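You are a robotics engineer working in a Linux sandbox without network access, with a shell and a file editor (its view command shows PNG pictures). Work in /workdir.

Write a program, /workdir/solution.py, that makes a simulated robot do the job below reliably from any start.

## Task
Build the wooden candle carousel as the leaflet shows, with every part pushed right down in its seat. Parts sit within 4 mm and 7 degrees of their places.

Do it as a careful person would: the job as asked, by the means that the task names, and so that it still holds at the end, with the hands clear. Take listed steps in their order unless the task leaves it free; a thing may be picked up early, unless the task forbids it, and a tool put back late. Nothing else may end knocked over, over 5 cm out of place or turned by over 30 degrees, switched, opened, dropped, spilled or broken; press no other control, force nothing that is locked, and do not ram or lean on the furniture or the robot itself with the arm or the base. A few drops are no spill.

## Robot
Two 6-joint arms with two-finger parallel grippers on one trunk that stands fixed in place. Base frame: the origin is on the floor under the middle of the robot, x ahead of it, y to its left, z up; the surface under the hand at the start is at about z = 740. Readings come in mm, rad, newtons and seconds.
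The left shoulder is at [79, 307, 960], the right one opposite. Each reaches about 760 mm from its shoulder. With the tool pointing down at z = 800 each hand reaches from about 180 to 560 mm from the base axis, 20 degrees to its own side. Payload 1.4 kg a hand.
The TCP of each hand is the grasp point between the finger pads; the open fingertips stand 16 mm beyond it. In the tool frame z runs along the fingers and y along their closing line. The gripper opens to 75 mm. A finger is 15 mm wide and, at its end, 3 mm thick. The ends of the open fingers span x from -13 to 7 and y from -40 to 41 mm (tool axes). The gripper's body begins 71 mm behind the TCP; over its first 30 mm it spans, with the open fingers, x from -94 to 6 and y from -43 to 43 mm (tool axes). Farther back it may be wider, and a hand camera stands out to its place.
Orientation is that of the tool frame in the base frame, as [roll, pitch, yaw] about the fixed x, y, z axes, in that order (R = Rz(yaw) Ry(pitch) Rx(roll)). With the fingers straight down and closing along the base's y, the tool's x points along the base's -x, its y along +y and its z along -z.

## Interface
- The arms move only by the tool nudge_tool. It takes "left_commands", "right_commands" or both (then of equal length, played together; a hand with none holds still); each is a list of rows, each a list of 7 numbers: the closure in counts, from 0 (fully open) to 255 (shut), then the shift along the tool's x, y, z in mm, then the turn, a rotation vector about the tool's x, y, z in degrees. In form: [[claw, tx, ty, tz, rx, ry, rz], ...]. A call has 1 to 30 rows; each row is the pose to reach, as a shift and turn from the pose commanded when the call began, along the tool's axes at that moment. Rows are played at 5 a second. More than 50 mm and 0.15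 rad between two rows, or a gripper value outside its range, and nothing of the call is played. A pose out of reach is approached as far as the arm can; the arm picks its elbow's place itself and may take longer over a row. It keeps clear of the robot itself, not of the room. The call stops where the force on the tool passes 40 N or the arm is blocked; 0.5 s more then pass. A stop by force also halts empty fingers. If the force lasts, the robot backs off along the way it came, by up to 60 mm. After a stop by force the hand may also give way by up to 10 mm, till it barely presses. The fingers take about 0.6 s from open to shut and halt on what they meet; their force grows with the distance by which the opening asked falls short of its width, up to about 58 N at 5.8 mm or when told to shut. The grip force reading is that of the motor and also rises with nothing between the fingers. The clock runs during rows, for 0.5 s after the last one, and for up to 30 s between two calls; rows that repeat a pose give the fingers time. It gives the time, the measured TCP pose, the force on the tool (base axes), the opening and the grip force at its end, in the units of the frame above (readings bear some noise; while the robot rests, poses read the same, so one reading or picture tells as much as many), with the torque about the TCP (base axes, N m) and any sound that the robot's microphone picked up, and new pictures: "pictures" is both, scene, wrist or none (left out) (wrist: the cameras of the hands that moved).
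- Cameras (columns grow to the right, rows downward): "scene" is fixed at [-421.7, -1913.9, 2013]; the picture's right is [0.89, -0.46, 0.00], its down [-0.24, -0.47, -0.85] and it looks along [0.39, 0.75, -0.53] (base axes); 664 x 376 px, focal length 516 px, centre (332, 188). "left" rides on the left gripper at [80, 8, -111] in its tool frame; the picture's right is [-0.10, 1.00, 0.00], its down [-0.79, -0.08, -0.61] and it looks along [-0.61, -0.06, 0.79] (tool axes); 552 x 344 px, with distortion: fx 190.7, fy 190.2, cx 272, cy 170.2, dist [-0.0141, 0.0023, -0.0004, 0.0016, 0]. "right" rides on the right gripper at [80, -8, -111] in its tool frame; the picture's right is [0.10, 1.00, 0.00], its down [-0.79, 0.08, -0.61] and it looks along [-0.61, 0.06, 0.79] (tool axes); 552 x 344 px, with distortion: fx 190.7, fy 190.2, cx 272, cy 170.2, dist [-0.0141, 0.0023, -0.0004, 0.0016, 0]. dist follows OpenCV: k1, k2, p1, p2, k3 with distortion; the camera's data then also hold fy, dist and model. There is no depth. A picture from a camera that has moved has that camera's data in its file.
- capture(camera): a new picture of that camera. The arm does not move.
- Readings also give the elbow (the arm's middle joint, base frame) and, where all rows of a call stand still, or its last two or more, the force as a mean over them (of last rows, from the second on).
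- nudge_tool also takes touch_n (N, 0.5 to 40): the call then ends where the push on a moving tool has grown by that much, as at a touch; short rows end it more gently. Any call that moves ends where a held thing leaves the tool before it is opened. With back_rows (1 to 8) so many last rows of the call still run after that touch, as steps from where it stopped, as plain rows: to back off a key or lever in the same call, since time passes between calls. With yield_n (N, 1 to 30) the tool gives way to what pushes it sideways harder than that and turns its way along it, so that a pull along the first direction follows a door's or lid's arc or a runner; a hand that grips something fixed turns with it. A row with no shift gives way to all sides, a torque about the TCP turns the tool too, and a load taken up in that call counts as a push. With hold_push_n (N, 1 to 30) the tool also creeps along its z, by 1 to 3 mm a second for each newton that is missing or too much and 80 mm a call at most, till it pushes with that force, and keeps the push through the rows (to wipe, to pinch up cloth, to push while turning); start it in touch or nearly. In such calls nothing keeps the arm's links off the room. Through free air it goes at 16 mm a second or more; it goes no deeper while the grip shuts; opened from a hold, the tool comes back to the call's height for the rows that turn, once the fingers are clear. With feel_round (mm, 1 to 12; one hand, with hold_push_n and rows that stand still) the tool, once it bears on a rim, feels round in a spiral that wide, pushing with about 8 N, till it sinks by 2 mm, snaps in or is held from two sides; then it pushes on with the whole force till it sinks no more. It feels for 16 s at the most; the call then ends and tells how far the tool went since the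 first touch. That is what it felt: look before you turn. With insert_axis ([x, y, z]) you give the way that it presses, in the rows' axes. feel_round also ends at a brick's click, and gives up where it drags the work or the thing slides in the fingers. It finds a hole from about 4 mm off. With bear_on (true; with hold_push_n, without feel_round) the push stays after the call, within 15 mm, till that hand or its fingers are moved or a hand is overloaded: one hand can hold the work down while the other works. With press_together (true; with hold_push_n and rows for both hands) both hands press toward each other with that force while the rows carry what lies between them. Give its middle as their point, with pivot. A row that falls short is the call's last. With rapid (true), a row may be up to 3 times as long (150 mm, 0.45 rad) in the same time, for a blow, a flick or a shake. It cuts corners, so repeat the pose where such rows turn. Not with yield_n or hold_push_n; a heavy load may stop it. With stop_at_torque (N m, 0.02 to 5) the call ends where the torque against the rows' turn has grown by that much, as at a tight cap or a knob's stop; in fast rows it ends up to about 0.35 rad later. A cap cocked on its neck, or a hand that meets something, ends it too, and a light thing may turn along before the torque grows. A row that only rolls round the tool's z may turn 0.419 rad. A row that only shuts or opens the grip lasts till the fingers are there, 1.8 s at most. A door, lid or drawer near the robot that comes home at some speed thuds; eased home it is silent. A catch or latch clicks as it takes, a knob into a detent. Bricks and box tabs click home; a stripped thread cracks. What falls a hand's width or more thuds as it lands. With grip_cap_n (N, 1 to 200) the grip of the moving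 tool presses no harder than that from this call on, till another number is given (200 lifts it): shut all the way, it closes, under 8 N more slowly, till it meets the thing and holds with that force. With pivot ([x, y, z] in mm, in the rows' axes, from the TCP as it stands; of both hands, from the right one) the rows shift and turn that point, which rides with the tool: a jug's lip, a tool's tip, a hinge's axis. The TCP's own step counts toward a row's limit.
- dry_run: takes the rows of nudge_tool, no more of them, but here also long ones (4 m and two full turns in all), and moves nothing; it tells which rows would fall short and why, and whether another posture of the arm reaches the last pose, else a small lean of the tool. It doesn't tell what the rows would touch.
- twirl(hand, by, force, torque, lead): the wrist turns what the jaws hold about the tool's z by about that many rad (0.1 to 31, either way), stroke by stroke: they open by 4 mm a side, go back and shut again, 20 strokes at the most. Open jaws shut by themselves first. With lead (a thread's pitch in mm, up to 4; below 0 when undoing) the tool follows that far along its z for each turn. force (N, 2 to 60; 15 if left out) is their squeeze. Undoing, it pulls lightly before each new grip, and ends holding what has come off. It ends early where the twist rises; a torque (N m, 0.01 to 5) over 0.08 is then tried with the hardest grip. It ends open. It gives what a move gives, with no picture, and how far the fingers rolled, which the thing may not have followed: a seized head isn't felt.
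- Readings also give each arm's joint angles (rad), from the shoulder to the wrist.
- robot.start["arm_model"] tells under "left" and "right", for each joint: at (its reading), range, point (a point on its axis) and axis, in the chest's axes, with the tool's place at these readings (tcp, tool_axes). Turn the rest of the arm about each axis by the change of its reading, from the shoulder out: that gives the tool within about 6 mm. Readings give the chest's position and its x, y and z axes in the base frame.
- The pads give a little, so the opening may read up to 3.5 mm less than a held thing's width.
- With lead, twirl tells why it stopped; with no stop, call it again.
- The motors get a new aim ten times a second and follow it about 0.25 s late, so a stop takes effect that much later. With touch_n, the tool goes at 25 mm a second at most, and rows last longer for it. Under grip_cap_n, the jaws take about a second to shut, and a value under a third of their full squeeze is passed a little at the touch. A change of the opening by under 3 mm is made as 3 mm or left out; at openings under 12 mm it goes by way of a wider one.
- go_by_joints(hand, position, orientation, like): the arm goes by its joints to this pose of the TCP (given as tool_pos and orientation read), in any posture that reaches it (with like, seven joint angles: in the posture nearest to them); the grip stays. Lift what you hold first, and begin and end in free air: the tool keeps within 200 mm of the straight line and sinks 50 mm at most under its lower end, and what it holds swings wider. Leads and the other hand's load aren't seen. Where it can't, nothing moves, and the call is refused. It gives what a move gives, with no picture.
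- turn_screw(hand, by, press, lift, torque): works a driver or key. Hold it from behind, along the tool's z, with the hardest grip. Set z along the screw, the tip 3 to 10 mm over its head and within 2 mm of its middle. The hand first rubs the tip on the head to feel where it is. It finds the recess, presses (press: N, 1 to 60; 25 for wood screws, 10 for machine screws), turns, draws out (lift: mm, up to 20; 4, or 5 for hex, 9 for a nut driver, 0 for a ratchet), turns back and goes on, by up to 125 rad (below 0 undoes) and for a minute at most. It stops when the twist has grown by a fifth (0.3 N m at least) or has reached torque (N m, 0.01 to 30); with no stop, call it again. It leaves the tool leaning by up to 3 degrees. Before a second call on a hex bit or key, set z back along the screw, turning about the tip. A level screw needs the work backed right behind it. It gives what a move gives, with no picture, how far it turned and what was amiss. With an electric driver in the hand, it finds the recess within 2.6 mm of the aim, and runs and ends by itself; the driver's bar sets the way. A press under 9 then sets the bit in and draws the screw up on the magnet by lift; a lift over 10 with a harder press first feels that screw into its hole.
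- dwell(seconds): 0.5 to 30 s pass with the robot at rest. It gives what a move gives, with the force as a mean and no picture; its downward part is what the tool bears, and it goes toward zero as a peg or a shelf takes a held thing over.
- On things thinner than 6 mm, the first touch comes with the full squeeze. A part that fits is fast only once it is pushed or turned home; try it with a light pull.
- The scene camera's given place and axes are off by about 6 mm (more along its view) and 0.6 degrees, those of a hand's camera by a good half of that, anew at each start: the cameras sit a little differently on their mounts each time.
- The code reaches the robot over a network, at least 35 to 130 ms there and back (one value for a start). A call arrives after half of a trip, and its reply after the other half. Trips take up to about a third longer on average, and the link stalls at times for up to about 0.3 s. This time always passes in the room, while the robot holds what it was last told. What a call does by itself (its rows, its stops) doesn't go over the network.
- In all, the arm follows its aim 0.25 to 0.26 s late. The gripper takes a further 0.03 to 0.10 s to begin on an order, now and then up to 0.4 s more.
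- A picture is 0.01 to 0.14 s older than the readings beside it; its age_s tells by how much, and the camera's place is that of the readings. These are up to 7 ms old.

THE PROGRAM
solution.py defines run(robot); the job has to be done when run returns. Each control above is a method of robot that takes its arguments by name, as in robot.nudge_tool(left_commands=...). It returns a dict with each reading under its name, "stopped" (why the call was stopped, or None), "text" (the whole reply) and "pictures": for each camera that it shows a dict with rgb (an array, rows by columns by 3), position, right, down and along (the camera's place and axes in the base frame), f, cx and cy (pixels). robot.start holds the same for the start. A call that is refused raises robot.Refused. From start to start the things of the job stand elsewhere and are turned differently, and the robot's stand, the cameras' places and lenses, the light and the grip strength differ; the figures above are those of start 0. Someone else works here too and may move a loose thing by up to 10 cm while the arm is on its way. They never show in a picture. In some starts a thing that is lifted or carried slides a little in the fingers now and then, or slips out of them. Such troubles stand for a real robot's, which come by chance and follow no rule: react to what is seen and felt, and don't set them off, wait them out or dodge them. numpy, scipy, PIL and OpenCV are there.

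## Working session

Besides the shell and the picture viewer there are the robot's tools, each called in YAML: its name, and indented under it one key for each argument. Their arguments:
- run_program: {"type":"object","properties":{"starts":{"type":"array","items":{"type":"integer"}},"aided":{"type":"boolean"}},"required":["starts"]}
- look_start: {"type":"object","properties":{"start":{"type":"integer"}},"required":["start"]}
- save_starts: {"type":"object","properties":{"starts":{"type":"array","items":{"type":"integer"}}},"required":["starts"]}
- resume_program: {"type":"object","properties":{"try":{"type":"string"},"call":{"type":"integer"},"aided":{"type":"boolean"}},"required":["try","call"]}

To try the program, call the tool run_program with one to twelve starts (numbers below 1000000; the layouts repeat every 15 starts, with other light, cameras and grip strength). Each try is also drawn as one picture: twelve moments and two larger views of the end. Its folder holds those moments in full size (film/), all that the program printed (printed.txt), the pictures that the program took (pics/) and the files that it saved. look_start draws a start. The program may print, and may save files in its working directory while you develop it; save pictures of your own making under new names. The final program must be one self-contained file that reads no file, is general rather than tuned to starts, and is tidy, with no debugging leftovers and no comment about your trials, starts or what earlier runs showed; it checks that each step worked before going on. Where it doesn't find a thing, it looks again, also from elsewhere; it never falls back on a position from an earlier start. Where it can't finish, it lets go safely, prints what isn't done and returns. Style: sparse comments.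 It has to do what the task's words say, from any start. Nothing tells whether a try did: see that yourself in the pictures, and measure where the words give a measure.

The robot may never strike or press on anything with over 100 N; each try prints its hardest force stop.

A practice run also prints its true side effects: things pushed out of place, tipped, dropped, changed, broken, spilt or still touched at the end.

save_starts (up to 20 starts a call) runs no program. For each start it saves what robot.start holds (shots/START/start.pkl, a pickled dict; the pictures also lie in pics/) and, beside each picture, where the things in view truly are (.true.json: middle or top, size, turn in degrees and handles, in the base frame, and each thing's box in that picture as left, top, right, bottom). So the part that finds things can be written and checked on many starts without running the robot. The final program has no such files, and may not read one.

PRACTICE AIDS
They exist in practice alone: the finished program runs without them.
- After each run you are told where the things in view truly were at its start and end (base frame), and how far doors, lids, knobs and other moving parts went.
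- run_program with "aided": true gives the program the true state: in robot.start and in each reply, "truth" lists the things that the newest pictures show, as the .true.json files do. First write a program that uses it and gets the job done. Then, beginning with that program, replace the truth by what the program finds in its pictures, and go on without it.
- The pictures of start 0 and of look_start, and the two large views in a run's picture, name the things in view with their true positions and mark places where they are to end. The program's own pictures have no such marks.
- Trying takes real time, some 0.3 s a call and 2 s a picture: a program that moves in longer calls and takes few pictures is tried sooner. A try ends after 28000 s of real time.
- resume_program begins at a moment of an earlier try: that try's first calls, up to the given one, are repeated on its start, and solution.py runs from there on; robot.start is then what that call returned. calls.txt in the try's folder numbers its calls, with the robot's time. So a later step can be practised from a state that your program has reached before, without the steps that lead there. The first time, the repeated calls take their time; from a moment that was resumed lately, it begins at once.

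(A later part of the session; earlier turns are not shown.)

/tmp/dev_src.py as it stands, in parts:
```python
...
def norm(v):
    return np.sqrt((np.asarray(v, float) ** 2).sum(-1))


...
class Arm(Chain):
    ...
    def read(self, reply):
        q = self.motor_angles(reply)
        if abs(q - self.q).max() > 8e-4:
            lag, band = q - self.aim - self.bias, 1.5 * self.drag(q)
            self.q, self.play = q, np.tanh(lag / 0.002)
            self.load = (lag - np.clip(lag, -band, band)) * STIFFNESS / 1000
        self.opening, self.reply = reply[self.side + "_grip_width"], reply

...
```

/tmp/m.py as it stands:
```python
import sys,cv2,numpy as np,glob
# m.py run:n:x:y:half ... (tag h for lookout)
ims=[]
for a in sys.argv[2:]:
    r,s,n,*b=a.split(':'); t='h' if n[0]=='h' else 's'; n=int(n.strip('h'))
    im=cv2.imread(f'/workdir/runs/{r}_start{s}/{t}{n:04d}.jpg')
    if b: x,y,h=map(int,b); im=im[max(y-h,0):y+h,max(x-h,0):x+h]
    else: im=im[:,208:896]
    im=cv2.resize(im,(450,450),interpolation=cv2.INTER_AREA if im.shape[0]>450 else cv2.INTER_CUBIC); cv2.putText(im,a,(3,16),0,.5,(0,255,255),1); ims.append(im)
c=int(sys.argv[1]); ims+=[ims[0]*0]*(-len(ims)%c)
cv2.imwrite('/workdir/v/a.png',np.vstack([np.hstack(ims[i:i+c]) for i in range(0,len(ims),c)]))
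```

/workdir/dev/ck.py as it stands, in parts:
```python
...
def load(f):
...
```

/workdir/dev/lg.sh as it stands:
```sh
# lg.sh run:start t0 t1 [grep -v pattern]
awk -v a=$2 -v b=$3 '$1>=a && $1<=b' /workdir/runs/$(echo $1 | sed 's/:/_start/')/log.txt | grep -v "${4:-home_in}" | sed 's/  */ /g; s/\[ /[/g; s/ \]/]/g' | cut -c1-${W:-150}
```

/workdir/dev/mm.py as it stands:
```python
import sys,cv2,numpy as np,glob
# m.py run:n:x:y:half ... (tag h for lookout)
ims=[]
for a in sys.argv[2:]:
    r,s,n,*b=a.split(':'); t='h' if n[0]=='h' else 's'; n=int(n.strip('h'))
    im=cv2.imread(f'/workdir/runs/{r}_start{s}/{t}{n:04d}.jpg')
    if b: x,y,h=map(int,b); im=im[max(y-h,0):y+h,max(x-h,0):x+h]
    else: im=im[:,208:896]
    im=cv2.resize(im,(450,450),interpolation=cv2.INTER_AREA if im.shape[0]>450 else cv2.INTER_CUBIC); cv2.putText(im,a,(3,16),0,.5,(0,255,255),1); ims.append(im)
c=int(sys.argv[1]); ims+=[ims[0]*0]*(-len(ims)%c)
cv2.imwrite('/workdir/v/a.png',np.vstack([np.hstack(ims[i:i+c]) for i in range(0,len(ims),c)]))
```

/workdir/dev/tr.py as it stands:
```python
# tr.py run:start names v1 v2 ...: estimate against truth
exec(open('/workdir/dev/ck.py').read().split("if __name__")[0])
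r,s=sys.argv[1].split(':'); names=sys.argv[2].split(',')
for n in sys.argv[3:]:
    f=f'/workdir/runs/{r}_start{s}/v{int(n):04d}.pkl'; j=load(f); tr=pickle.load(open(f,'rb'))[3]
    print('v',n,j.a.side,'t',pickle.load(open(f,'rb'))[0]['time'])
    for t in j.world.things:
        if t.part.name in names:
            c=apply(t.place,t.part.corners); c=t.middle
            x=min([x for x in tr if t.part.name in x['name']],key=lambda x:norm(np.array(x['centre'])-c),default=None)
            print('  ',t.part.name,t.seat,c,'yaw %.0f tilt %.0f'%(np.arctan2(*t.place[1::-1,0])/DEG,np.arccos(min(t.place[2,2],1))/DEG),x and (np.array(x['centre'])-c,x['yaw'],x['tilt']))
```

```bash
cd /workdir; cat src/70_handle.py src/40_world.py
```

```text
# ---------------------------------------------------------------- handling

GRIP = {TREE: 30, VANE: 50}
SHUT_TIPS = np.array([(x, y, 16) for x in (-4, 5.5) for y in (-2, 2)])


class Handler(Watcher):
    """Takes things, sets them down and turns them."""

    def approach(self, arm, T, point, focus=None, opening=None):
        """Goes near T, and looks whether all is still as it was."""
        self.travel(arm, self.vantage(arm, T, arm.opening if opening is None else opening))
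        if opening is not None and abs(opening - arm.opening) > 1:
            arm.grip(opening)
        self.check(arm, point, focus)

    def grasp(self, plan, thing, force, rise=0):
        """Closes the fingers on the thing."""
        arm, planned, opening = plan.arm, thing.place, opening_for(plan.width)
        #D note("grasp", thing.part.name, show(plan, thing))
        for near in (False, True):
            if near:
                self.travel(arm, thing.place @ plan.grasp @ BACK)
                self.check(arm, thing.middle, thing)
            else:
                self.approach(arm, planned @ plan.grasp @ BACK, thing.middle, thing, opening)
            T = thing.place @ plan.grasp
            if (norm(offset(thing.place, planned) * [1, 1, 1, 50, 50, 50]) > 15
                    or crowding(Room(self.world, arm, [thing]), T[None], np.array([opening - 1]), rise, 2)[0] == np.inf):
                raise Trouble("the grasp doesn't suit")
        for depth, step in ((-7, 12), (0, 3)):
            arm.move(arm.line(T @ pose([0, 0, depth]), step))
            arm.home_in(ORIGIN, apply(T, [0, 0, depth]), 0, 0.7)
        #D note("  at grasp", offset(inv(thing.place) @ arm.place, plan.grasp) * [1, 1, 1, 57, 57, 57])
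        arm.grip(0, force, 6)
        #D note("  width", arm.opening, "of", round(plan.width, 1))
        if arm.opening < 0.5 * plan.width - 1.5 or arm.opening > plan.width + 7:
            self.let_go(arm, opening)
            if thing.holder is None:
                self.study(thing)
            else:
                self.world.loosen(thing, *sway(thing))
            raise Trouble("the fingers missed")

    def let_go(self, arm, opening):
        arm.relax()
        arm.grip(opening, None, 2)
        arm.move(arm.line(arm.place @ BACK, 10))

    def take(self, plan, thing, rise=RISE):
        """Takes the thing, lifts it and sees how it lies in the hand."""
        arm, world = plan.arm, self.world
        self.grasp(plan, thing, GRIP.get(thing.part, 43), rise)
        lifted = shifted(thing.place @ plan.grasp, UP * rise)
        world.hand_over(thing, arm)
        thing.seat, thing.width = None, arm.opening
        as_it_lay = shifted(thing.local, -EY * apply(thing.local, plan.grasp[:3, 3])[1])
        thing.local = squared(thing.part, as_it_lay, arm.opening)
        askew = norm(offset(thing.local, as_it_lay)[3:])
        world.loosen(thing, [1, 0.3, 1, 0.04, 0.04, 0.04] + askew * np.array([3, 0, 3, 0.1, 0.3, 0.1]), plan.grasp[:3, 3])
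        if rise:
            arm.move(arm.line(lifted, 10))
        views = [arm.view()]
        if askew > 0.1:
            self.track(views, thing, *sway(thing), [thing.local, as_it_lay])
        score = self.see(views, [thing]).get(thing, 1)
        #D note("  in hand", offset(inv(thing.local), plan.grasp) * [1, 1, 1, 57, 57, 57], arm.opening)
        if score < 0.25 or arm.opening < thing.width - 5:
            raise Trouble("the thing isn't in the hand as it should be")

    def goal_costs(self, arm, thing, goals, step=None, least=0.035):
        """What it costs to bring the thing, as it lies in the hand, to each of the goals."""
        cost = stretch(arm, goals @ inv(thing.local), least)
        k = np.nonzero(np.isfinite(cost))[0]
        cost[k] += arrival(Room(self.world, arm), step, goals[k], inv(thing.local), np.full(len(k), thing.width), 3)
        return cost

    def set_down(self, arm, thing, wish=None):
        """Sets the thing on a free spot of the table, if it can on the one that the plan wishes."""
        let_go, lying, cost = free_spots(Room(self.world, arm), thing, inv(thing.local)[None], 2500)
        cost += norm((let_go - (wish.goal if wish else thing.place))[:, :2, 3]) / 80
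        if wish:
            let_go, lying, cost = np.r_[[wish.goal], let_go], np.r_[[wish.lying], lying], np.r_[-4, cost]
        cost += self.goal_costs(arm, thing, let_go)
        if not np.isfinite(cost).any():
            raise Trouble("no place to set it down")
        let_go, lying = let_go[cost.argmin()], lying[cost.argmin()]
        #D note("set down", thing.part.name, let_go[:3, 3], round(cost.min(), 1))
        self.approach(arm, shifted(let_go, UP * 25) @ inv(thing.local), let_go[:3, 3])
        self.travel(arm, shifted(let_go, UP * 25) @ inv(thing.local))
        T = let_go @ inv(thing.local)
        T = shifted(T, UP * max(0, 1 - Room.fingertips(T[None], opening_for(thing.width))[0]))
        arm.move(arm.line(shifted(T, UP * 5), 8))
        arm.lower(ORIGIN, T[2, 3] - 0.5, 3)
        self.lay(thing, shifted(lying, (thing.place - let_go)[:3, 3] * [1, 1, 0]))
        self.let_go(arm, opening_for(thing.width))
        self.check(arm, thing.middle, thing)

    def spin(self, wheel, handle, angle):
        """Turns the turntable or the hub, by as much of the angle as one swing allows."""
        grasps, riders = Grasps(handle.part), [t for t in self.world.things if t.rides_on(wheel)]
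        for swing in np.clip(angle, -1.3, 1.3) * np.array([1, 0.6, 0.3]):
            best, stages = Plan(), handle.place @ turn(UP, swing * np.array([0.33, 0.67, 1]))
            for room, bare in zip(self.rooms([handle]), self.rooms([handle] + riders)):
                k, cost = grasps.at(room, handle.place, False, 0)
                steep = (grasps.poses[k, 2, 2] < -0.33) | (handle.part is SPINDLE)
                cost += np.where((abs(grasps.poses[k, 2, 1]) < 0.01) & (grasps.width[k] < 20) & steep, 0, np.inf)
                cost += stretch(room.arm, stages[:, None] @ grasps.poses[k], 0.05).max(0)
                some = cheapest(cost, 100)
                k, cost = k[some], cost[some]
                cost += np.max([crowding(bare, T @ grasps.poses[k], opening_for(grasps.width[k]), 0) for T in stages], 0)
                if len(k) and cost.min() < best.cost:
                    best = Plan(room.arm, grasps, k[cost.argmin()], stages[-1], 0, cost.min())
            if best.arm:
                break
        else:
            raise Trouble("no way to turn it")
        arm, before = best.arm, wheel.local
        self.grasp(best, handle, 15)
        turns = turn(UP, np.linspace(0, swing, int(abs(swing) / 0.08) + 2)[1:])
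        axis, start = pose(apply(handle.place, [0, 0, best.grasp[2, 3]])), arm.place
        try:
            arm.move(list(arm.solve(axis @ turns @ inv(axis) @ start, 2)[0]))
        except Stopped:
            arm.sync()
        wheel.local = before @ turn(UP, offset(arm.place, start)[5])
        self.let_go(arm, opening_for(best.width))
        self.world.loosen(wheel, [0, 0, 0, 0, 0, 0.1])
        self.see([arm.view()], self.world.all(BASE) + self.world.all(SPINDLE) + riders)
        #D note("  spun", round(swing / DEG), offset(wheel.local, before) * [1, 1, 1, 57, 57, 57])

    def strain(self, P):
        """How hard it is for each arm to work at these places."""
        return np.array([(np.maximum(norm(P[..., :2] - arm.points[0, :2]) - 430, 0) / 85) ** 2 for arm in self.arms])

    def draw_near(self, base):
        """Slides the bare base by its bearing to where both arms can work on it well."""
        rooms, start, n = self.rooms([base]), base.place[:3, 3], 4000
        ends = np.c_[RANDOM.uniform(325, 520, n), RANDOM.uniform(-250, 250, n), np.full(n, start[2])]
        bends = start + (ends - start) * RANDOM.uniform(0, 1, (n, 1)) + RANDOM.normal(0, 40, (n, 3)) * [1, 1, 0]
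        tracks = np.concatenate([np.linspace(0 * ends + start, bends, 12), np.linspace(bends, ends, 12)])
        gaps = cKDTree(floor_plan(rooms[0])).query(tracks)[0] - BASE.radius
        cost = self.strain(ends).sum(0) + penalty(gaps[-1], 12, 50) + norm(np.diff(tracks, axis=0)).sum(0) / 300
        cost += penalty(gaps.min(0) - min(gaps[0, 0], 12), -2, 0) + np.where(tracks[..., 0].min(0) < 300, np.inf, 0)
        k = cheapest(np.where(cost < self.strain(start).sum() - 0.3, cost, np.inf), 20, 0)
        plan = carry_plan(rooms, base, shifted(base.place, ends[k] - start), cost[k] * 3) if len(k) else Plan()
        #D note("base", show(plan, base), cost[k[:1]], self.strain(start))
        if not plan.arm:
            return
        arm, k = plan.arm, k[plan.index]
        self.grasp(plan, base, 45)
        self.world.hand_over(base, arm)
        base.width, grip = arm.opening, shifted(arm.place, -start)
        try:
            for corner in (start + UP * 8, bends[k] + UP * 8, ends[k] + UP * 8, ends[k]):
                arm.move(arm.line(shifted(grip, corner), 10))
        finally:
            self.lay(base, pose([*base.place[:2, 3], start[2]]) @ turn(UP, np.arctan2(*base.place[1::-1, 0])))
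            self.let_go(arm, opening_for(plan.width))
        self.check(arm, base.middle, base)

    def drag_plan(self, thing):
        """The best way to draw a low thing to a handier place with a fingertip: cost, arm, tool pose, tip and shift."""
        part, place, n = thing.part, thing.place, 3000
        P = apply(place, coarse(part, 2.5))

        def depth(points):
            return -part.distance(apply(inv(place), points))

        rim = np.array([EX, -EX, EY, -EY])
        P = P[(depth(P[:, None] + 3.5 * rim - 1.2 * UP).min(1) > 0) & (depth(P + 4 * UP) < -3.3) & (P[:, 2] < TABLE + 22)]
        best = np.inf, None
        if not len(P):
            return best
        P, rooms = P[RANDOM.integers(len(P), size=n)], self.rooms([thing])
        shifts = turn(UP, np.sort(RANDOM.uniform(0, 2 * np.pi, n)))[:, :3, 0] * RANDOM.uniform(30, 140, (n, 1))
        gaps = np.array([least_gap(part, shifted(place, shifts * t), floor_plan(rooms[0])) for t in np.linspace(0, 1, 7)])
        hardship = [self.strain(thing.middle + shifts * t).min(0) + (FAR - gaps[-t]) / 10 for t in (0, 1)]
        cost = hardship[1] + abs(np.cross(P - thing.middle, unit(shifts))[:, 2]) / 15 + norm(shifts) / 100
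        cost += 1.5 * (depth(P[:, None] + 7 * rim - 1.2 * UP) < 0).sum(1)
        tips_over = depth(P + 0.8 * (P[:, 2:] - TABLE) * unit(shifts) - 1.2 * UP) < 0
        cost[tips_over | (hardship[1] > hardship[0] - 0.5) | (gaps[1:].min(0) < np.minimum(gaps[0] - 1, 5))] = np.inf
        cost[(thing.middle + shifts)[:, 0] < 260] = np.inf
        for room, full in zip(rooms, self.rooms()):
            k = np.repeat(cheapest(cost, 300), 20)
            heading = np.arctan2(*(thing.middle - room.arm.points[0])[1::-1]) + RANDOM.normal(0, 0.4, len(k))
            T = aimed(heading, RANDOM.uniform(0.2, 1.05, len(k))) @ turn(UP, RANDOM.uniform(-2, 2, len(k)))
            tips = SHUT_TIPS[(T[:, 2, :3] @ SHUT_TIPS.T).argmin(1)]
            T = shifted(T @ pose(-tips), P[k])
            total = cost[k] + stretch(room.arm, T, 0.08) + stretch(room.arm, shifted(T, shifts[k]), 0.08)
            some = cheapest(total, 300)
            k, T, tips, total, shut = k[some], T[some], tips[some], total[some], np.zeros(len(some))
            total += tightness(full, shifted(T, UP * 8), shut, 0)
            total += np.max([crowding(room, shifted(T, shifts[k] * t), shut, 25) for t in (0, 0.33, 0.67, 1)], 0)
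            if len(k) and total.min() < best[0]:
                j = total.argmin()
                best = total[j], room.arm, T[j], tips[j], shifts[k[j]]
        return best

    def drag(self, thing, arm, T, tip, shift):
        planned, above = thing.place, pose(UP * 25)
        #D note("drag", thing.part.name, arm.side, thing.middle, shift, "tilt", np.arccos(-T[2, 2]) / DEG)
        self.approach(arm, above @ T, thing.middle, thing, 0)
        self.travel(arm, above @ T)
        self.check(arm, thing.middle, thing)
        if norm(thing.middle - apply(planned, thing.part.middle)) > 12:
            raise Trouble("the thing has moved")
        T = shifted(T, apply(thing.place @ inv(planned) @ T, tip) - apply(T, tip))
        arm.move(arm.line(shifted(T, UP * 5), 8))
        arm.home_in(tip, apply(T, tip), 4, 0.8)
        arm.feel_down(tip, apply(T, tip)[2] - np.array([0, 2, 4]))
        poses = shifted(T, np.r_[[ORIGIN] * 2, np.linspace(ORIGIN, shift, int(norm(shift) / 7) + 2), [shift]])
        forces = [-2 * UP, -4 * UP, -4 * UP] + [1.6 * unit(shift) - 4 * UP] * (len(poses) - 3)
        arm.follow(arm.solve(poses, 2)[0], (apply(poses, tip), forces))
        self.lay(thing, shifted(thing.place, (apply(arm.place, tip) - apply(T, tip)) * [1, 1, 0]))
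        arm.relax()
        arm.move(arm.line(above @ arm.place, 10))
        self.get_clear(arm)
        arm.grip(45)
        self.study(thing)

# ---------------------------------------------------------------- what is where

ON_TABLE = np.array([4, 4, 0.3, 0.002, 0.002, 0.08])
LEAST_SEEN = 0.22
PICTURE_AGE = np.array([0.05] * 3 + [3e-4] * 3 + [1e-4, 0.03, 0.03])


def carried(by):
    """The twist of a point that lies at this offset from the origin of a twisted body."""
    return np.block([[np.eye(3), -skew(by)], [np.zeros((3, 3)), np.eye(3)]])


class Thing:
    """A part and its place in its holder: the table (None), a hand or another thing."""

    def __init__(self, part, local, holder, first):
        self.part, self.local, self.holder, self.columns = part, local, holder, slice(first, first + 6)
        self.seat, self.width, self.least, self.studied = None, None, LEAST_SEEN, False
        self.failures = self.retries = self.releases = 0

    @property
    def place(self):
        return self.local if self.holder is None else self.holder.place @ self.local

    @property
    def body(self):
        return self.part, self.place

    @property
    def middle(self):
        return apply(self.place, self.part.middle)

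    @property
    def lies(self):
        return abs(self.place[2, 2]) < 0.9

    @property
    def holders(self):
        return self.holder.holders + [self.holder] if isinstance(self.holder, Thing) else []

    def rides_on(self, other):
        return self is other or other in self.holders


class World:
    """A Kalman filter over both arms' errors and the places of all things."""

    def __init__(self, arms, covariance):
        self.arms, self.P, self.things = arms, covariance, []
        self.postures = [arm.q for arm in arms]
        self.clutter, self.span = np.zeros((0, 3)), (-300, 300)

    def add(self, part, place):
        self.things.append(Thing(part, place, None, len(self.P)))
        self.P = np.pad(self.P, (0, 6))
        return self.things[-1]

    def all(self, part):
        return [t for t in self.things if t.part is part]

    def bodies(self, but=()):
        return [t.body for t in self.things if t not in but]

    def loosen(self, thing, spread, about=None):
        """Lets the thing have shifted and turned by so much, along its holder's axes."""
        A = carried(np.zeros(3) if about is None else -thing.local[:3, :3] @ about) * spread
        self.P[thing.columns, thing.columns] += A @ A.T

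    def put(self, thing, local, spread, holder=None):
        thing.local, thing.holder = local, holder
        self.P[thing.columns], self.P[:, thing.columns] = 0, 0
        self.loosen(thing, spread)

    def refresh(self):
        """What was left over of an arm's errors fades as its posture changes."""
        for k, arm in enumerate(self.arms):
            change = norm(arm.q - self.postures[k])
            if change > 0.002:
                kept, rows = 0.92 * np.exp(-(change / 0.4) ** 2), np.arange(REST.start, REST.stop) + k * ERRORS
                arm.error[REST] *= kept
                self.P[rows] *= kept
                self.P[:, rows] *= kept
                self.P[rows, rows] += (1 - kept ** 2) * ERROR_SPREAD[REST] ** 2
                self.postures[k] = arm.q

    def jacobian(self, node):
        J = np.zeros((6, len(self.P)))
        if isinstance(node, Thing):
            outer = np.eye(4) if node.holder is None else node.holder.place
            J = carried(outer[:3, :3] @ node.local[:3, 3]) @ self.jacobian(node.holder)
            J[:, node.columns] += np.kron(np.eye(2), outer[:3, :3])
        elif node is not None:
            J[:, self.arms.index(node) * ERRORS + np.arange(ERRORS)] = node.error_jacobian(node.q, node.play, False)
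        return J

    def relative(self, thing, holder):
        """The thing's place in the holder's frame, and its Jacobian."""
        outer = np.eye(4) if holder is None else holder.place
        J = self.jacobian(thing) - carried(thing.place[:3, 3] - outer[:3, 3]) @ self.jacobian(holder)
        return inv(outer) @ thing.place, np.kron(np.eye(2), outer[:3, :3].T) @ J

    def doubt(self, thing, holder=None, at=np.zeros(3)):
        """Standard deviations of a point of the thing and of its turn, in the holder's frame."""
        self.refresh()
        local, J = self.relative(thing, holder)
        J = carried(local[:3, :3] @ at) @ J
        return np.sqrt(np.maximum(np.diag(J @ self.P @ J.T), 0))

    def hand_over(self, thing, holder):
        self.refresh()
        thing.local, J = self.relative(thing, holder)
        thing.holder = holder
        self.P[thing.columns] = J @ self.P
        self.P[:, thing.columns] = self.P @ J.T

    def update(self, M, H, g, noise=0):
        """Takes in normal equations about M times the state."""
        PM = self.P @ M.T
        gain = np.linalg.solve((np.eye(len(M)) + H @ (M @ PM + noise)).T, PM.T).T
        step = gain @ g
        self.P -= gain @ H @ PM.T
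        self.P = (self.P + self.P.T) / 2
        for k, arm in enumerate(self.arms):
            arm.error += step[k * ERRORS:(k + 1) * ERRORS]
        for thing in self.things:
            thing.local = moved(thing.local, step[thing.columns])

    def pin(self, thing, holder, local, spread):
        """Takes in that the thing lies at this place in the holder's frame."""
        self.refresh()
        now, J = self.relative(thing, holder)
        weights = np.asarray(spread, float) ** -2
        self.update(J, np.diag(weights), weights * offset(local, now))

    def ground(self, thing):
        """Takes in that a loose thing lies neither in the table nor in the air."""
        for _ in range(3):
            P = apply(thing.place, thing.part.corners)
            foot = P[P[:, 2].argmin()]
            if foot[2] > TABLE - 2 and not misfit(*thing.body, self.bodies([thing])):
                return
            self.update(carried(foot - thing.place[:3, 3])[2:3] @ self.jacobian(thing), np.eye(1), TABLE - foot[2:])

    def confine(self, thing, most):
        """Takes in that a seated rod leans in its holder by no more than this."""
        lean, M = np.cross(UP, thing.local[:3, 2]), np.zeros((1, len(self.P)))
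        if norm(lean) > most:
            M[0, thing.columns] = np.r_[ORIGIN, unit(lean)]
            self.update(M, np.eye(1) / 0.002 ** 2, np.array([most - norm(lean)]) / 0.002 ** 2)

    def fit(self, things, views, guesses=None):
        """Fits things to views without taking the result in."""
        self.refresh()
        rows, noise = [self.jacobian(t) for t in things], np.zeros((6 * len(things) + 9 * len(views),) * 2)
        for j, view in enumerate(views):
            current = norm(view.q - view.chain.q) < 0.002
            if current:
                view.rest = view.chain.error[REST].copy()
            view.update()
            J, k = view.jacobian(), slice(6 * len(things) + 9 * j, 6 * len(things) + 9 * j + 9)
            noise[k, k] = np.diag(PICTURE_AGE ** 2)
            if not current:
                noise[k, k] += (J[:, REST] * ERROR_SPREAD[REST] ** 2) @ J[:, REST].T
                J[:, REST] = 0
            first = self.arms.index(view.chain) * ERRORS
            rows.append(np.pad(J, ((0, 0), (first, len(self.P) - first - ERRORS))))
        M, expected = np.concatenate(rows), [t.place for t in things]
        places, H, g, seen = align([t.part for t in things], expected, guesses or expected, views,
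                                   self.bodies(things), M @ self.P @ M.T + noise)
        return places, seen, (M, H, g, noise)
```

```bash
cd /workdir; export OMP_NUM_THREADS=1 OPENBLAS_NUM_THREADS=1; W=170 sh dev/lg.sh 038:27 1683 1820 'home_in\|homed\|  seen\|## ck\|at grasp\|lookout\|resync\|sunk\|NOWAY\|none' | head -60; python3 dev/tr.py 038:27 vane,hub 309 333 340 345| cut -c1-200;  python3 dev/mm.py 3 038:27:189 038:27:190 038:27:192 038:27:209 038:27:210 038:27:211 038:27:212 038:27:213 038:27:214
```

```text
1683.0 fetch right c33.6 w9 at [-2. 0. -14.] tilt 21->58 from [509. -270. 752.] to [311. -569. 780.]
1683.0 grasp vane right c33.6 w9 at [-2. 0. -14.] tilt 21->58 from [509. -270. 752.] to [311. -569. 780.]
1683.0 TROUBLE Trouble('no free way')
1687.4 fetch right c34.6 w8 at [-3. 0. -16.] tilt 27->72 from [509. -270. 752.] to [289. -550. 778.]
1687.4 grasp vane right c34.6 w8 at [-3. 0. -16.] tilt 27->72 from [509. -270. 752.] to [289. -550. 778.]
1701.4 see#210 v334 boar 0.60 vane 0.49
1702.9 see#211 v335 boar 0.60 vane 0.50
1717.8 width 8.7 of 7.5
1719.4 see#212 v336 vane* 0.53
1719.4 in hand [-3.2 2.5 -1.6 4.8 0.9 -2.4] 8.7
1719.4 set down vane [289.3 -549.8 778.4] -1.8
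1719.4 TROUBLE Trouble('no free way')
1723.2 see#213 v337 vane* 0.56
1723.2 TROUBLE Unfit()
1725.1 see#214 v338 vane* 0.56
1725.1 set down vane [519.9 -247.2 780.4] 18.4
1725.1 TROUBLE Trouble('no free way')
1729.5 see#215 v339 vane* 0.57
1729.5 TROUBLE Unfit()
1731.4 see#216 v340 vane* 0.54
1731.4 set down vane [530.1 -290.3 780.4] 18.7
1737.1 see#217 v341 boar 0.70 vane* 0.57
1745.2 see#218 v342 boar 0.62 vane 0.18
1745.2 look for vane [553.7 -317.6 751.4]
1755.9 see#219 v343 vane 0.38
1755.9 found 1 0.67 [561.1 -299.3 749.9]
1755.9 see#220 v343 vane 0.65
1755.9 TROUBLE Trouble('a thing had to be looked for')
1759.9 fetch right c34.4 w8 at [0. -0. -20.] tilt 15->61 from [519. -291. 752.] to [330. -592. 780.]
1759.9 grasp vane right c34.4 w8 at [0. -0. -20.] tilt 15->61 from [519. -291. 752.] to [330. -592. 780.]
1766.8 see#221 v344 boar 0.68 vane 0.73
1768.3 see#222 v345 boar 0.68 vane 0.73
1787.9 width 6.9 of 7.5
1789.3 see#223 v346 vane* 0.73
1789.3 in hand [0.1 1.2 -1.6 -0. -0.3 -0.5] 6.9
1789.3 set down vane [330.1 -592.1 780.4] -3.9
1796.6 see#224 v347 boar 0.56 vane* 0.76
1804.7 see#225 v348 boar 0.38 vane 0.30
1804.7 look for vane [280.5 -585.2 755.3]
1804.7 found 0 0.43 [312.8 -585.5 761.]
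1811.7 see#226 v349 vane 0.64
1811.7 TROUBLE Trouble('a thing had to be looked for')
1811.7 END cpu 272
v 309 right t 1512.6
   hub 0 [ 336.8 -175.1  932.9] yaw 4 tilt 4 (array([10.2, -3.9, -1.9]), 34.0, 4)
   vane 1 [ 365.2 -117.4  927.4] yaw 64 tilt 5 (array([ 9.8, -4.6, -0.4]), 64.0, 6)
   vane 0 [ 400.9 -170.7  924.5] yaw 4 tilt 7 (array([ 9.1, -4.3, -0.5]), 4.0, 7)
   vane None [ 521.  -152.   746.4] yaw -52 tilt 32 (array([ 9. , -4. ,  0.6]), -52.0, 32)
   vane None [ 543.6 -373.6  747.3] yaw -25 tilt 32 (array([11.4, 76.6,  3.7]), -30.0, 165)
   vane None [ 607.7 -609.7  746.4] yaw -116 tilt 32 (array([ 9.3, -3.3,  0.6]), -116.0, 32)
   vane 5 [ 372.4 -228.8  925.7] yaw -57 tilt 6 (array([ 9.6, -4.2,  0.3]), -56.0, 6)
v 333 left t 1652.9
   hub 0 [ 337.9 -171.2  932.7] yaw 59 tilt 4 (array([10.1, -4.8, -1.7]), 90.0, 4)
   vane 1 [ 306.4 -115.   930. ] yaw 120 tilt 5 (array([ 9.6, -5. , -2. ]), 120.0, 6)
   vane 0 [ 371.  -116.1  925.7] yaw 59 tilt 6 (array([ 9. , -4.9, -1.7]), 60.0, 7)
   vane 4 [ 369.4 -226.4  931.6] yaw -61 tilt 4 (array([10.6, -5.6, -2.6]), -60.0, 6)
   vane None [ 546.  -292.1  749.6] yaw -29 tilt 165 (array([ 9. , -4.9,  1.4]), -30.0, 165)
   vane None [ 607.7 -609.7  746.4] yaw -116 tilt 32 (array([ 9.3, -3.3,  0.6]), -116.0, 32)
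   vane 5 [ 402.2 -172.3  924.4] yaw -1 tilt 7 (array([ 9.8, -3.7, -0.4]), 0.0, 8)
v 340 right t 1731.4
   hub 0 [ 338.1 -172.1  932.8] yaw 60 tilt 5 (array([ 9.9, -3.9, -1.8]), 90.0, 4)
   vane 1 [ 306.  -116.4  928.6] yaw 120 tilt 6 (array([10. , -3.6, -0.6]), 120.0, 6)
   vane 0 [ 370.1 -116.6  924.3] yaw 60 tilt 7 (array([ 9.9, -4.4, -0.3]), 60.0, 7)
   vane 4 [ 370.2 -228.1  929.2] yaw -61 tilt 5 (array([ 9.8, -3.9, -0.2]), -60.0, 6)
   vane None [ 545.4 -294.8  781.2] yaw -32 tilt 160 (array([ 7.6, -1.2,  2.8]), -31.0, 162)
   vane None [ 607.7 -609.7  746.5] yaw -116 tilt 32 (array([ 9.3, -3.3,  0.5]), -116.0, 32)
   vane 5 [ 402.4 -172.2  924.5] yaw -0 tilt 8 (array([ 9.6, -3.8, -0.5]), 0.0, 8)
v 345 right t 1768.3
   hub 0 [ 338.1 -172.1  932.8] yaw 60 tilt 5 (array([ 9.9, -3.9, -1.8]), 90.0, 4)
   vane 1 [ 306.  -116.4  928.6] yaw 120 tilt 6 (array([10. , -3.6, -0.6]), 120.0, 6)
   vane 0 [ 370.2 -116.6  924.3] yaw 60 tilt 7 (array([ 9.8, -4.4, -0.3]), 60.0, 7)
   vane 4 [ 370.2 -228.1  929.2] yaw -61 tilt 5 (array([ 9.8, -3.9, -0.2]), -60.0, 6)
   vane None [ 560.9 -299.   749.9] yaw -9 tilt 165 (array([ 9.1, -4. ,  1.1]), -9.0, 165)
   vane None [ 607.7 -609.8  746.5] yaw -116 tilt 32 (array([ 9.3, -3.2,  0.5]), -116.0, 32)
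   vane 5 [ 402.4 -172.2  924.5] yaw -0 tilt 8 (array([ 9.6, -3.8, -0.5]), 0.0, 8)
```

```bash
cd /workdir; export OMP_NUM_THREADS=1 OPENBLAS_NUM_THREADS=1; cat > /tmp/kn.py <<'E'
import sys,pickle,glob,numpy as np
exec(open('/workdir/dev/ck.py').read().split("if __name__")[0])
Z=dict(spindle=839,turntable=797,tree=815.5,pillar=821,candle=794,crossbar=887,hub=931)
for d in sorted(sum([glob.glob(f'/workdir/runs/{r}_start*') for r in sys.argv[1:]],[])):
    seated={};out=[]
    for f in sorted(glob.glob(d+'/v*.pkl')):
        D=pickle.load(open(f,'rb')); tr=D[3]
        b=[x for x in tr if 'base' in x['name']]
        if not b: continue
        b=np.array(b[0]['centre'])
        names=[t for t in D[0]['things']] if 0 else None
        for x in tr:
            n=next((k for k in Z if k in x['name']),None)
            if n in ('tree','pillar','candle','spindle'):
                c=np.array(x['centre'])-b
                if norm(c[:2])<100 and abs(c[2]+758-Z[n])<40 and x['tilt']>4 or norm(c[:2])<100 and 2.5<c[2]+758-Z[n]<12:
                    out.append((n,int(f[-8:-4]),D[0]['time'],x['tilt'],round(c[2]+758-Z[n])))
    # runs of consecutive sightings longer than 60 s
    res={}
    for n,v,t,tilt,dz in out:
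        r=res.setdefault(n,[])
        if r and t-r[-1][1]<40: r[-1][1]=t; r[-1][2].append((tilt,dz))
        else: r.append([t,t,[(tilt,dz)]])
    print(d[-12:],[(n,r[0],r[1],r[2][-1]) for n in res for r in res[n] if r[1]-r[0]>75])
E
time python3 /tmp/kn.py 036 037 038 | cut -c1-220
```

```text
/036_start10 []
/036_start11 []
/036_start12 []
/036_start13 []
/036_start14 []
s/036_start2 []
s/036_start3 []
s/036_start4 []
s/036_start5 []
s/036_start6 []
s/036_start8 []
s/036_start9 []
s/037_start0 []
s/037_start1 []
/037_start12 []
/037_start14 []
s/037_start3 []
s/037_start4 []
s/037_start6 []
s/037_start7 []
s/037_start9 []
/038_start17 []
/038_start18 []
/038_start19 []
/038_start20 []
/038_start21 [('spindle', 1815.9, 2070.0, (9, -1)), ('tree', 1815.9, 2070.0, (11, 6)), ('pillar', 815.0, 1453.0, (5, 1)), ('pillar', 1815.9, 2070.0, (13, 9))]
/038_start22 []
/038_start23 []
/038_start24 []
/038_start25 []
/038_start26 []
/038_start27 []
/038_start28 []
real	0m5.392s
user	0m2.196s
sys	0m1.949s
```

```bash
cd /workdir; export OMP_NUM_THREADS=1 OPENBLAS_NUM_THREADS=1; grep -c NOWAY runs/03[5-8]_start*/log.txt | grep -v ':0'; grep "## ck" runs/038_start27/log.txt | awk '$1>1640' | head -5; sed -n 1,140p dev/trace.py | cut -c1-220
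```

```text
runs/036_start12/log.txt:4
runs/036_start13/log.txt:7
runs/036_start5/log.txt:1
runs/036_start8/log.txt:1
runs/037_start0/log.txt:1
runs/037_start1/log.txt:1
runs/037_start12/log.txt:1
runs/037_start3/log.txt:1
runs/037_start6/log.txt:1
runs/038_start20/log.txt:1
runs/038_start27/log.txt:17
runs/038_start28/log.txt:6
1652.9 ## ck 29 cpu 227 real 2713 rss 255 355
1662.3 ## ck 30 cpu 230 real 2726 rss 221 355
1665.1 ## ck 31 cpu 230 real 2730 rss 172 355
1665.1 ## ck 32 cpu 233 real 2734 rss 221 355
1669.8 ## ck 33 cpu 233 real 2739 rss 169 355
import sys,os,pickle,time,traceback,resource
np.set_printoptions(suppress=True,linewidth=200,precision=1)
JOB=None; LAST=[None]; T0=time.time(); LOG=open(globals().get('LOGNAME','log.txt'),'a',buffering=1); COUNT=collections.Counter()
def now(): return max(a.reply['time'] for a in JOB.arms) if JOB else 0
def note(*a): COUNT['trouble']+=a[0]=='TROUBLE'; print('%6.1f'%now(),*[round(x,2) if isinstance(x,(float,np.floating)) else x for x in a],file=LOG)
def show(p,t):
    if not p.arm: return 'none'
    ti=lambda T:f'{np.arccos(min(-T[2,2],1))/DEG:.0f}'
    return f'{p.arm.side} c{p.cost:.1f} w{p.width:.0f} at {p.grasp[:3,3].round()} tilt {ti(t.place@p.grasp)}->{ti(p.goal@p.grasp)} from {t.place[:3,3].round()} to {p.goal[:3,3].round()}'
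def overlay(v,things,bodies,s=2):
    im=cv2.resize(v.rgb[...,::-1],None,fx=s,fy=s,interpolation=cv2.INTER_CUBIC)
    for t in things:
        o=Outline(v,*t.body,[b for b in bodies if not (b[0] is t.part and np.allclose(b[1],t.place))],2)
        for p,k in zip((o.uv+.5)*s-.5,o.kind): im[int(round(p[1])),int(round(p[0]))]=[(255,0,0),(0,255,0),(255,0,255)][k]
    return im[::-1,::-1].copy()
def state(job):
    w=job.world; ix=lambda h:None if h is None else h.side if isinstance(h,Arm) else w.things.index(h)
    return dict(span=w.span,P=w.P.copy(),clutter=w.clutter,postures=w.postures,time=now(),job={k:v for k,v in job.__dict__.items() if k not in('arms','world')},
        arms=[{k:copy.copy(getattr(a,k)) for k in('error','cast','q','aim','play','bias','load','claw','opening')} for a in w.arms],
        things=[(t.part.name,ix(t.holder),{k:v for k,v in t.__dict__.items() if k not in('part','holder')}) for t in w.things])
def restore(job,D):
    job.world=w=World(job.arms,D['P']); w.clutter=D['clutter']; w.span=D['span']; w.postures=D['postures']; parts={p.name:p for p in KIT}; job.__dict__.update(D['job'])
    for a,d in zip(job.arms,D['arms']): a.__dict__.update(d)
    for n,h,d in D['things']: w.things.append(Thing(parts[n],None,None,0)); w.things[-1].__dict__.update(d)
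    for t,(n,h,d) in zip(w.things,D['things']): t.holder=None if h is None else job.arms[SIDES.index(h)] if isinstance(h,str) else w.things[h]
def seen(self,views,scores):
    COUNT['seen']+=1; n=COUNT['seen']
    note('    see#%d'%n,'v'+','.join(str(getattr(v,'number','')) for v in views),' '.join(f'{t.part.name[:4]}{"*" if isinstance(t.holder,Arm) else ""} {s:.2f}' for t,s in scores.items()))
    for v,tag in zip(views[::-1],'sh'):
        v.update(); cv2.imwrite(tag+'%04d.jpg'%n,overlay(v,list(scores),self.world.bodies()),[1,88])
def where(self,tag,T,point=ORIGIN):
    thing,a=self.thing,self.arm; d=apply(thing.place,point)-apply(T,point)
    side=unit(a.place[:3,1]*[1,1,0]); d=np.array([np.cross(side,UP),side,UP])@d
    x=['Fz',round(np.linalg.lstsq(a.jacobian(a.q)[:3].T/(STIFFNESS*DRAG)[:,None],(a.q-a.aim-a.bias)/DRAG,rcond=None)[0][2],1),'w',a.opening]
    note(tag,d,offset(thing.place,T)[3:]/DEG,*x)
def checkpoint(self):
    L=eval(open('/workdir/dev/limits').read()) if hasattr(self.arms[0].robot,'capture') else dict(trouble=40)
    COUNT.setdefault('t0',now()); step=self.next_step()
    if COUNT['trouble']>L['trouble'] or now()-COUNT['t0']>L.get('sim',1e9) or time.time()-T0>L.get('real',1e9) or (step and step.part.name==L.get('until')):
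        self.finish=lambda:None; raise SystemExit
Watcher.seen=seen; Fitting.where=where; Job.checkpoint=checkpoint
_view=Arm.view
def view_(self):
    v=_view(self); COUNT['view']+=1; v.number=COUNT['view']
    if JOB.world is not None:
        D=state(JOB); D['P']=D['P'].astype(np.float32); D['clutter']=None
        pickle.dump((D,self.side,dict(rgb=cv2.imencode('.png',v.rgb)[1],f=v.lens[0],fy=v.lens[1],cx=v.lens[2],cy=v.lens[3],dist=v.dist),LAST[0]),open('v%04d.pkl'%v.number,'wb'))
    return v
Arm.view=view_
_read=Arm.read
def read_(self,reply):
    _read(self,reply); odd=[l for l in reply.get('text','').split('\n') if not l.startswith(('left','right','time','chest','truth','stops so far')) and l.strip()]
    if odd and self.side=='right' and self.other: note('REPLY',str(odd)[:300])
Arm.read=read_
SENDS=open('sends.txt' if 'LOGNAME' not in globals() else '/dev/null','w',buffering=1)
_send=Arm.send
def send_(self,aims,claws=None,**o):
    q0,a0=self.q,self.aim
    try: _send(self,aims,claws,**o)
    finally: print(self.sign,round(now(),1),len(aims),sys._getframe(1).f_code.co_name,*np.r_[q0,a0,aims[-1],self.q,self.bias].round(5),*self.reply.get(self.side+'_force',[0]*3),file=SENDS)
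Arm.send=send_
_way=Room.way
def way_(self,start,goal,opening,held,m):
    t=time.process_time(); r=_way(self,start,goal,opening,held,m)
    if r is None:
        Q=np.array([start,goal]); T=self.arm.hand(Q); note("NOWAY",m,self.arm.side,T[:,:3,3].ravel().round(),'f',self.fingers(T,opening),'b',self.body(T),'l',self.links(Q),'h',held and self.load(held.part,T@held.local),'
        COUNT['noway']+=1; pickle.dump((state(JOB),self.arm.side,start,goal,opening),open('noway%d.pkl'%COUNT['noway'],'wb'))
    return r
Room.way=way_
def trim(): import ctypes,gc; View.edge_map.cache_clear(); gc.collect(); ctypes.CDLL('libc.so.6').malloc_trim(0)
def locked(f):
    def g(*a,**k):
        import fcntl
        trim()
        while True:
            for n in range(2):
                h=open('/workdir/dev/lock%d'%n)
                try: fcntl.flock(h,fcntl.LOCK_EX|fcntl.LOCK_NB)
                except OSError: h.close(); continue
                try: return f(*a,**k)
                finally: trim(); h.close()
            time.sleep(1)
    return g
calibrate=locked(calibrate); find_kit=locked(find_kit)
_run=run
def run(robot):
    global JOB
    if RESUME:
        st=pickle.load(open(os.path.dirname(RESUME)+'/start.pkl','rb'))
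        for k in ('arm_model','chest position'): robot.start[k]=st[k]
    pickle.dump({k:v for k,v in robot.start.items() if k!='pictures'},open('start.pkl','wb'))
    if hasattr(robot,'capture'):
        class Spy:
            def __getattr__(s,k): return getattr(real,k)
            def capture(s,**k): r=real.capture(**k); LAST[0]=r.get('truth'); return r
        real,robot=robot,Spy()
    _init=Job.__init__
    def init(self,robot):
        global JOB
        _init(self,robot); JOB=self
    Job.__init__=init
    if RESUME:
        def start(self):
            restore(self,pickle.load(open(RESUME,'rb')))
            for a in self.arms:
                if abs(a.motor_angles(robot.start)-a.q).max()>.003: note('resume mismatch',a.side,a.motor_angles(robot.start)-a.q)
        Job.start=start
    try: _run(robot)
    except SystemExit: print('stopped by file')
    except BaseException: note(traceback.format_exc()); print(traceback.format_exc()[-600:])
    note('END cpu %.0f'%time.process_time())
```

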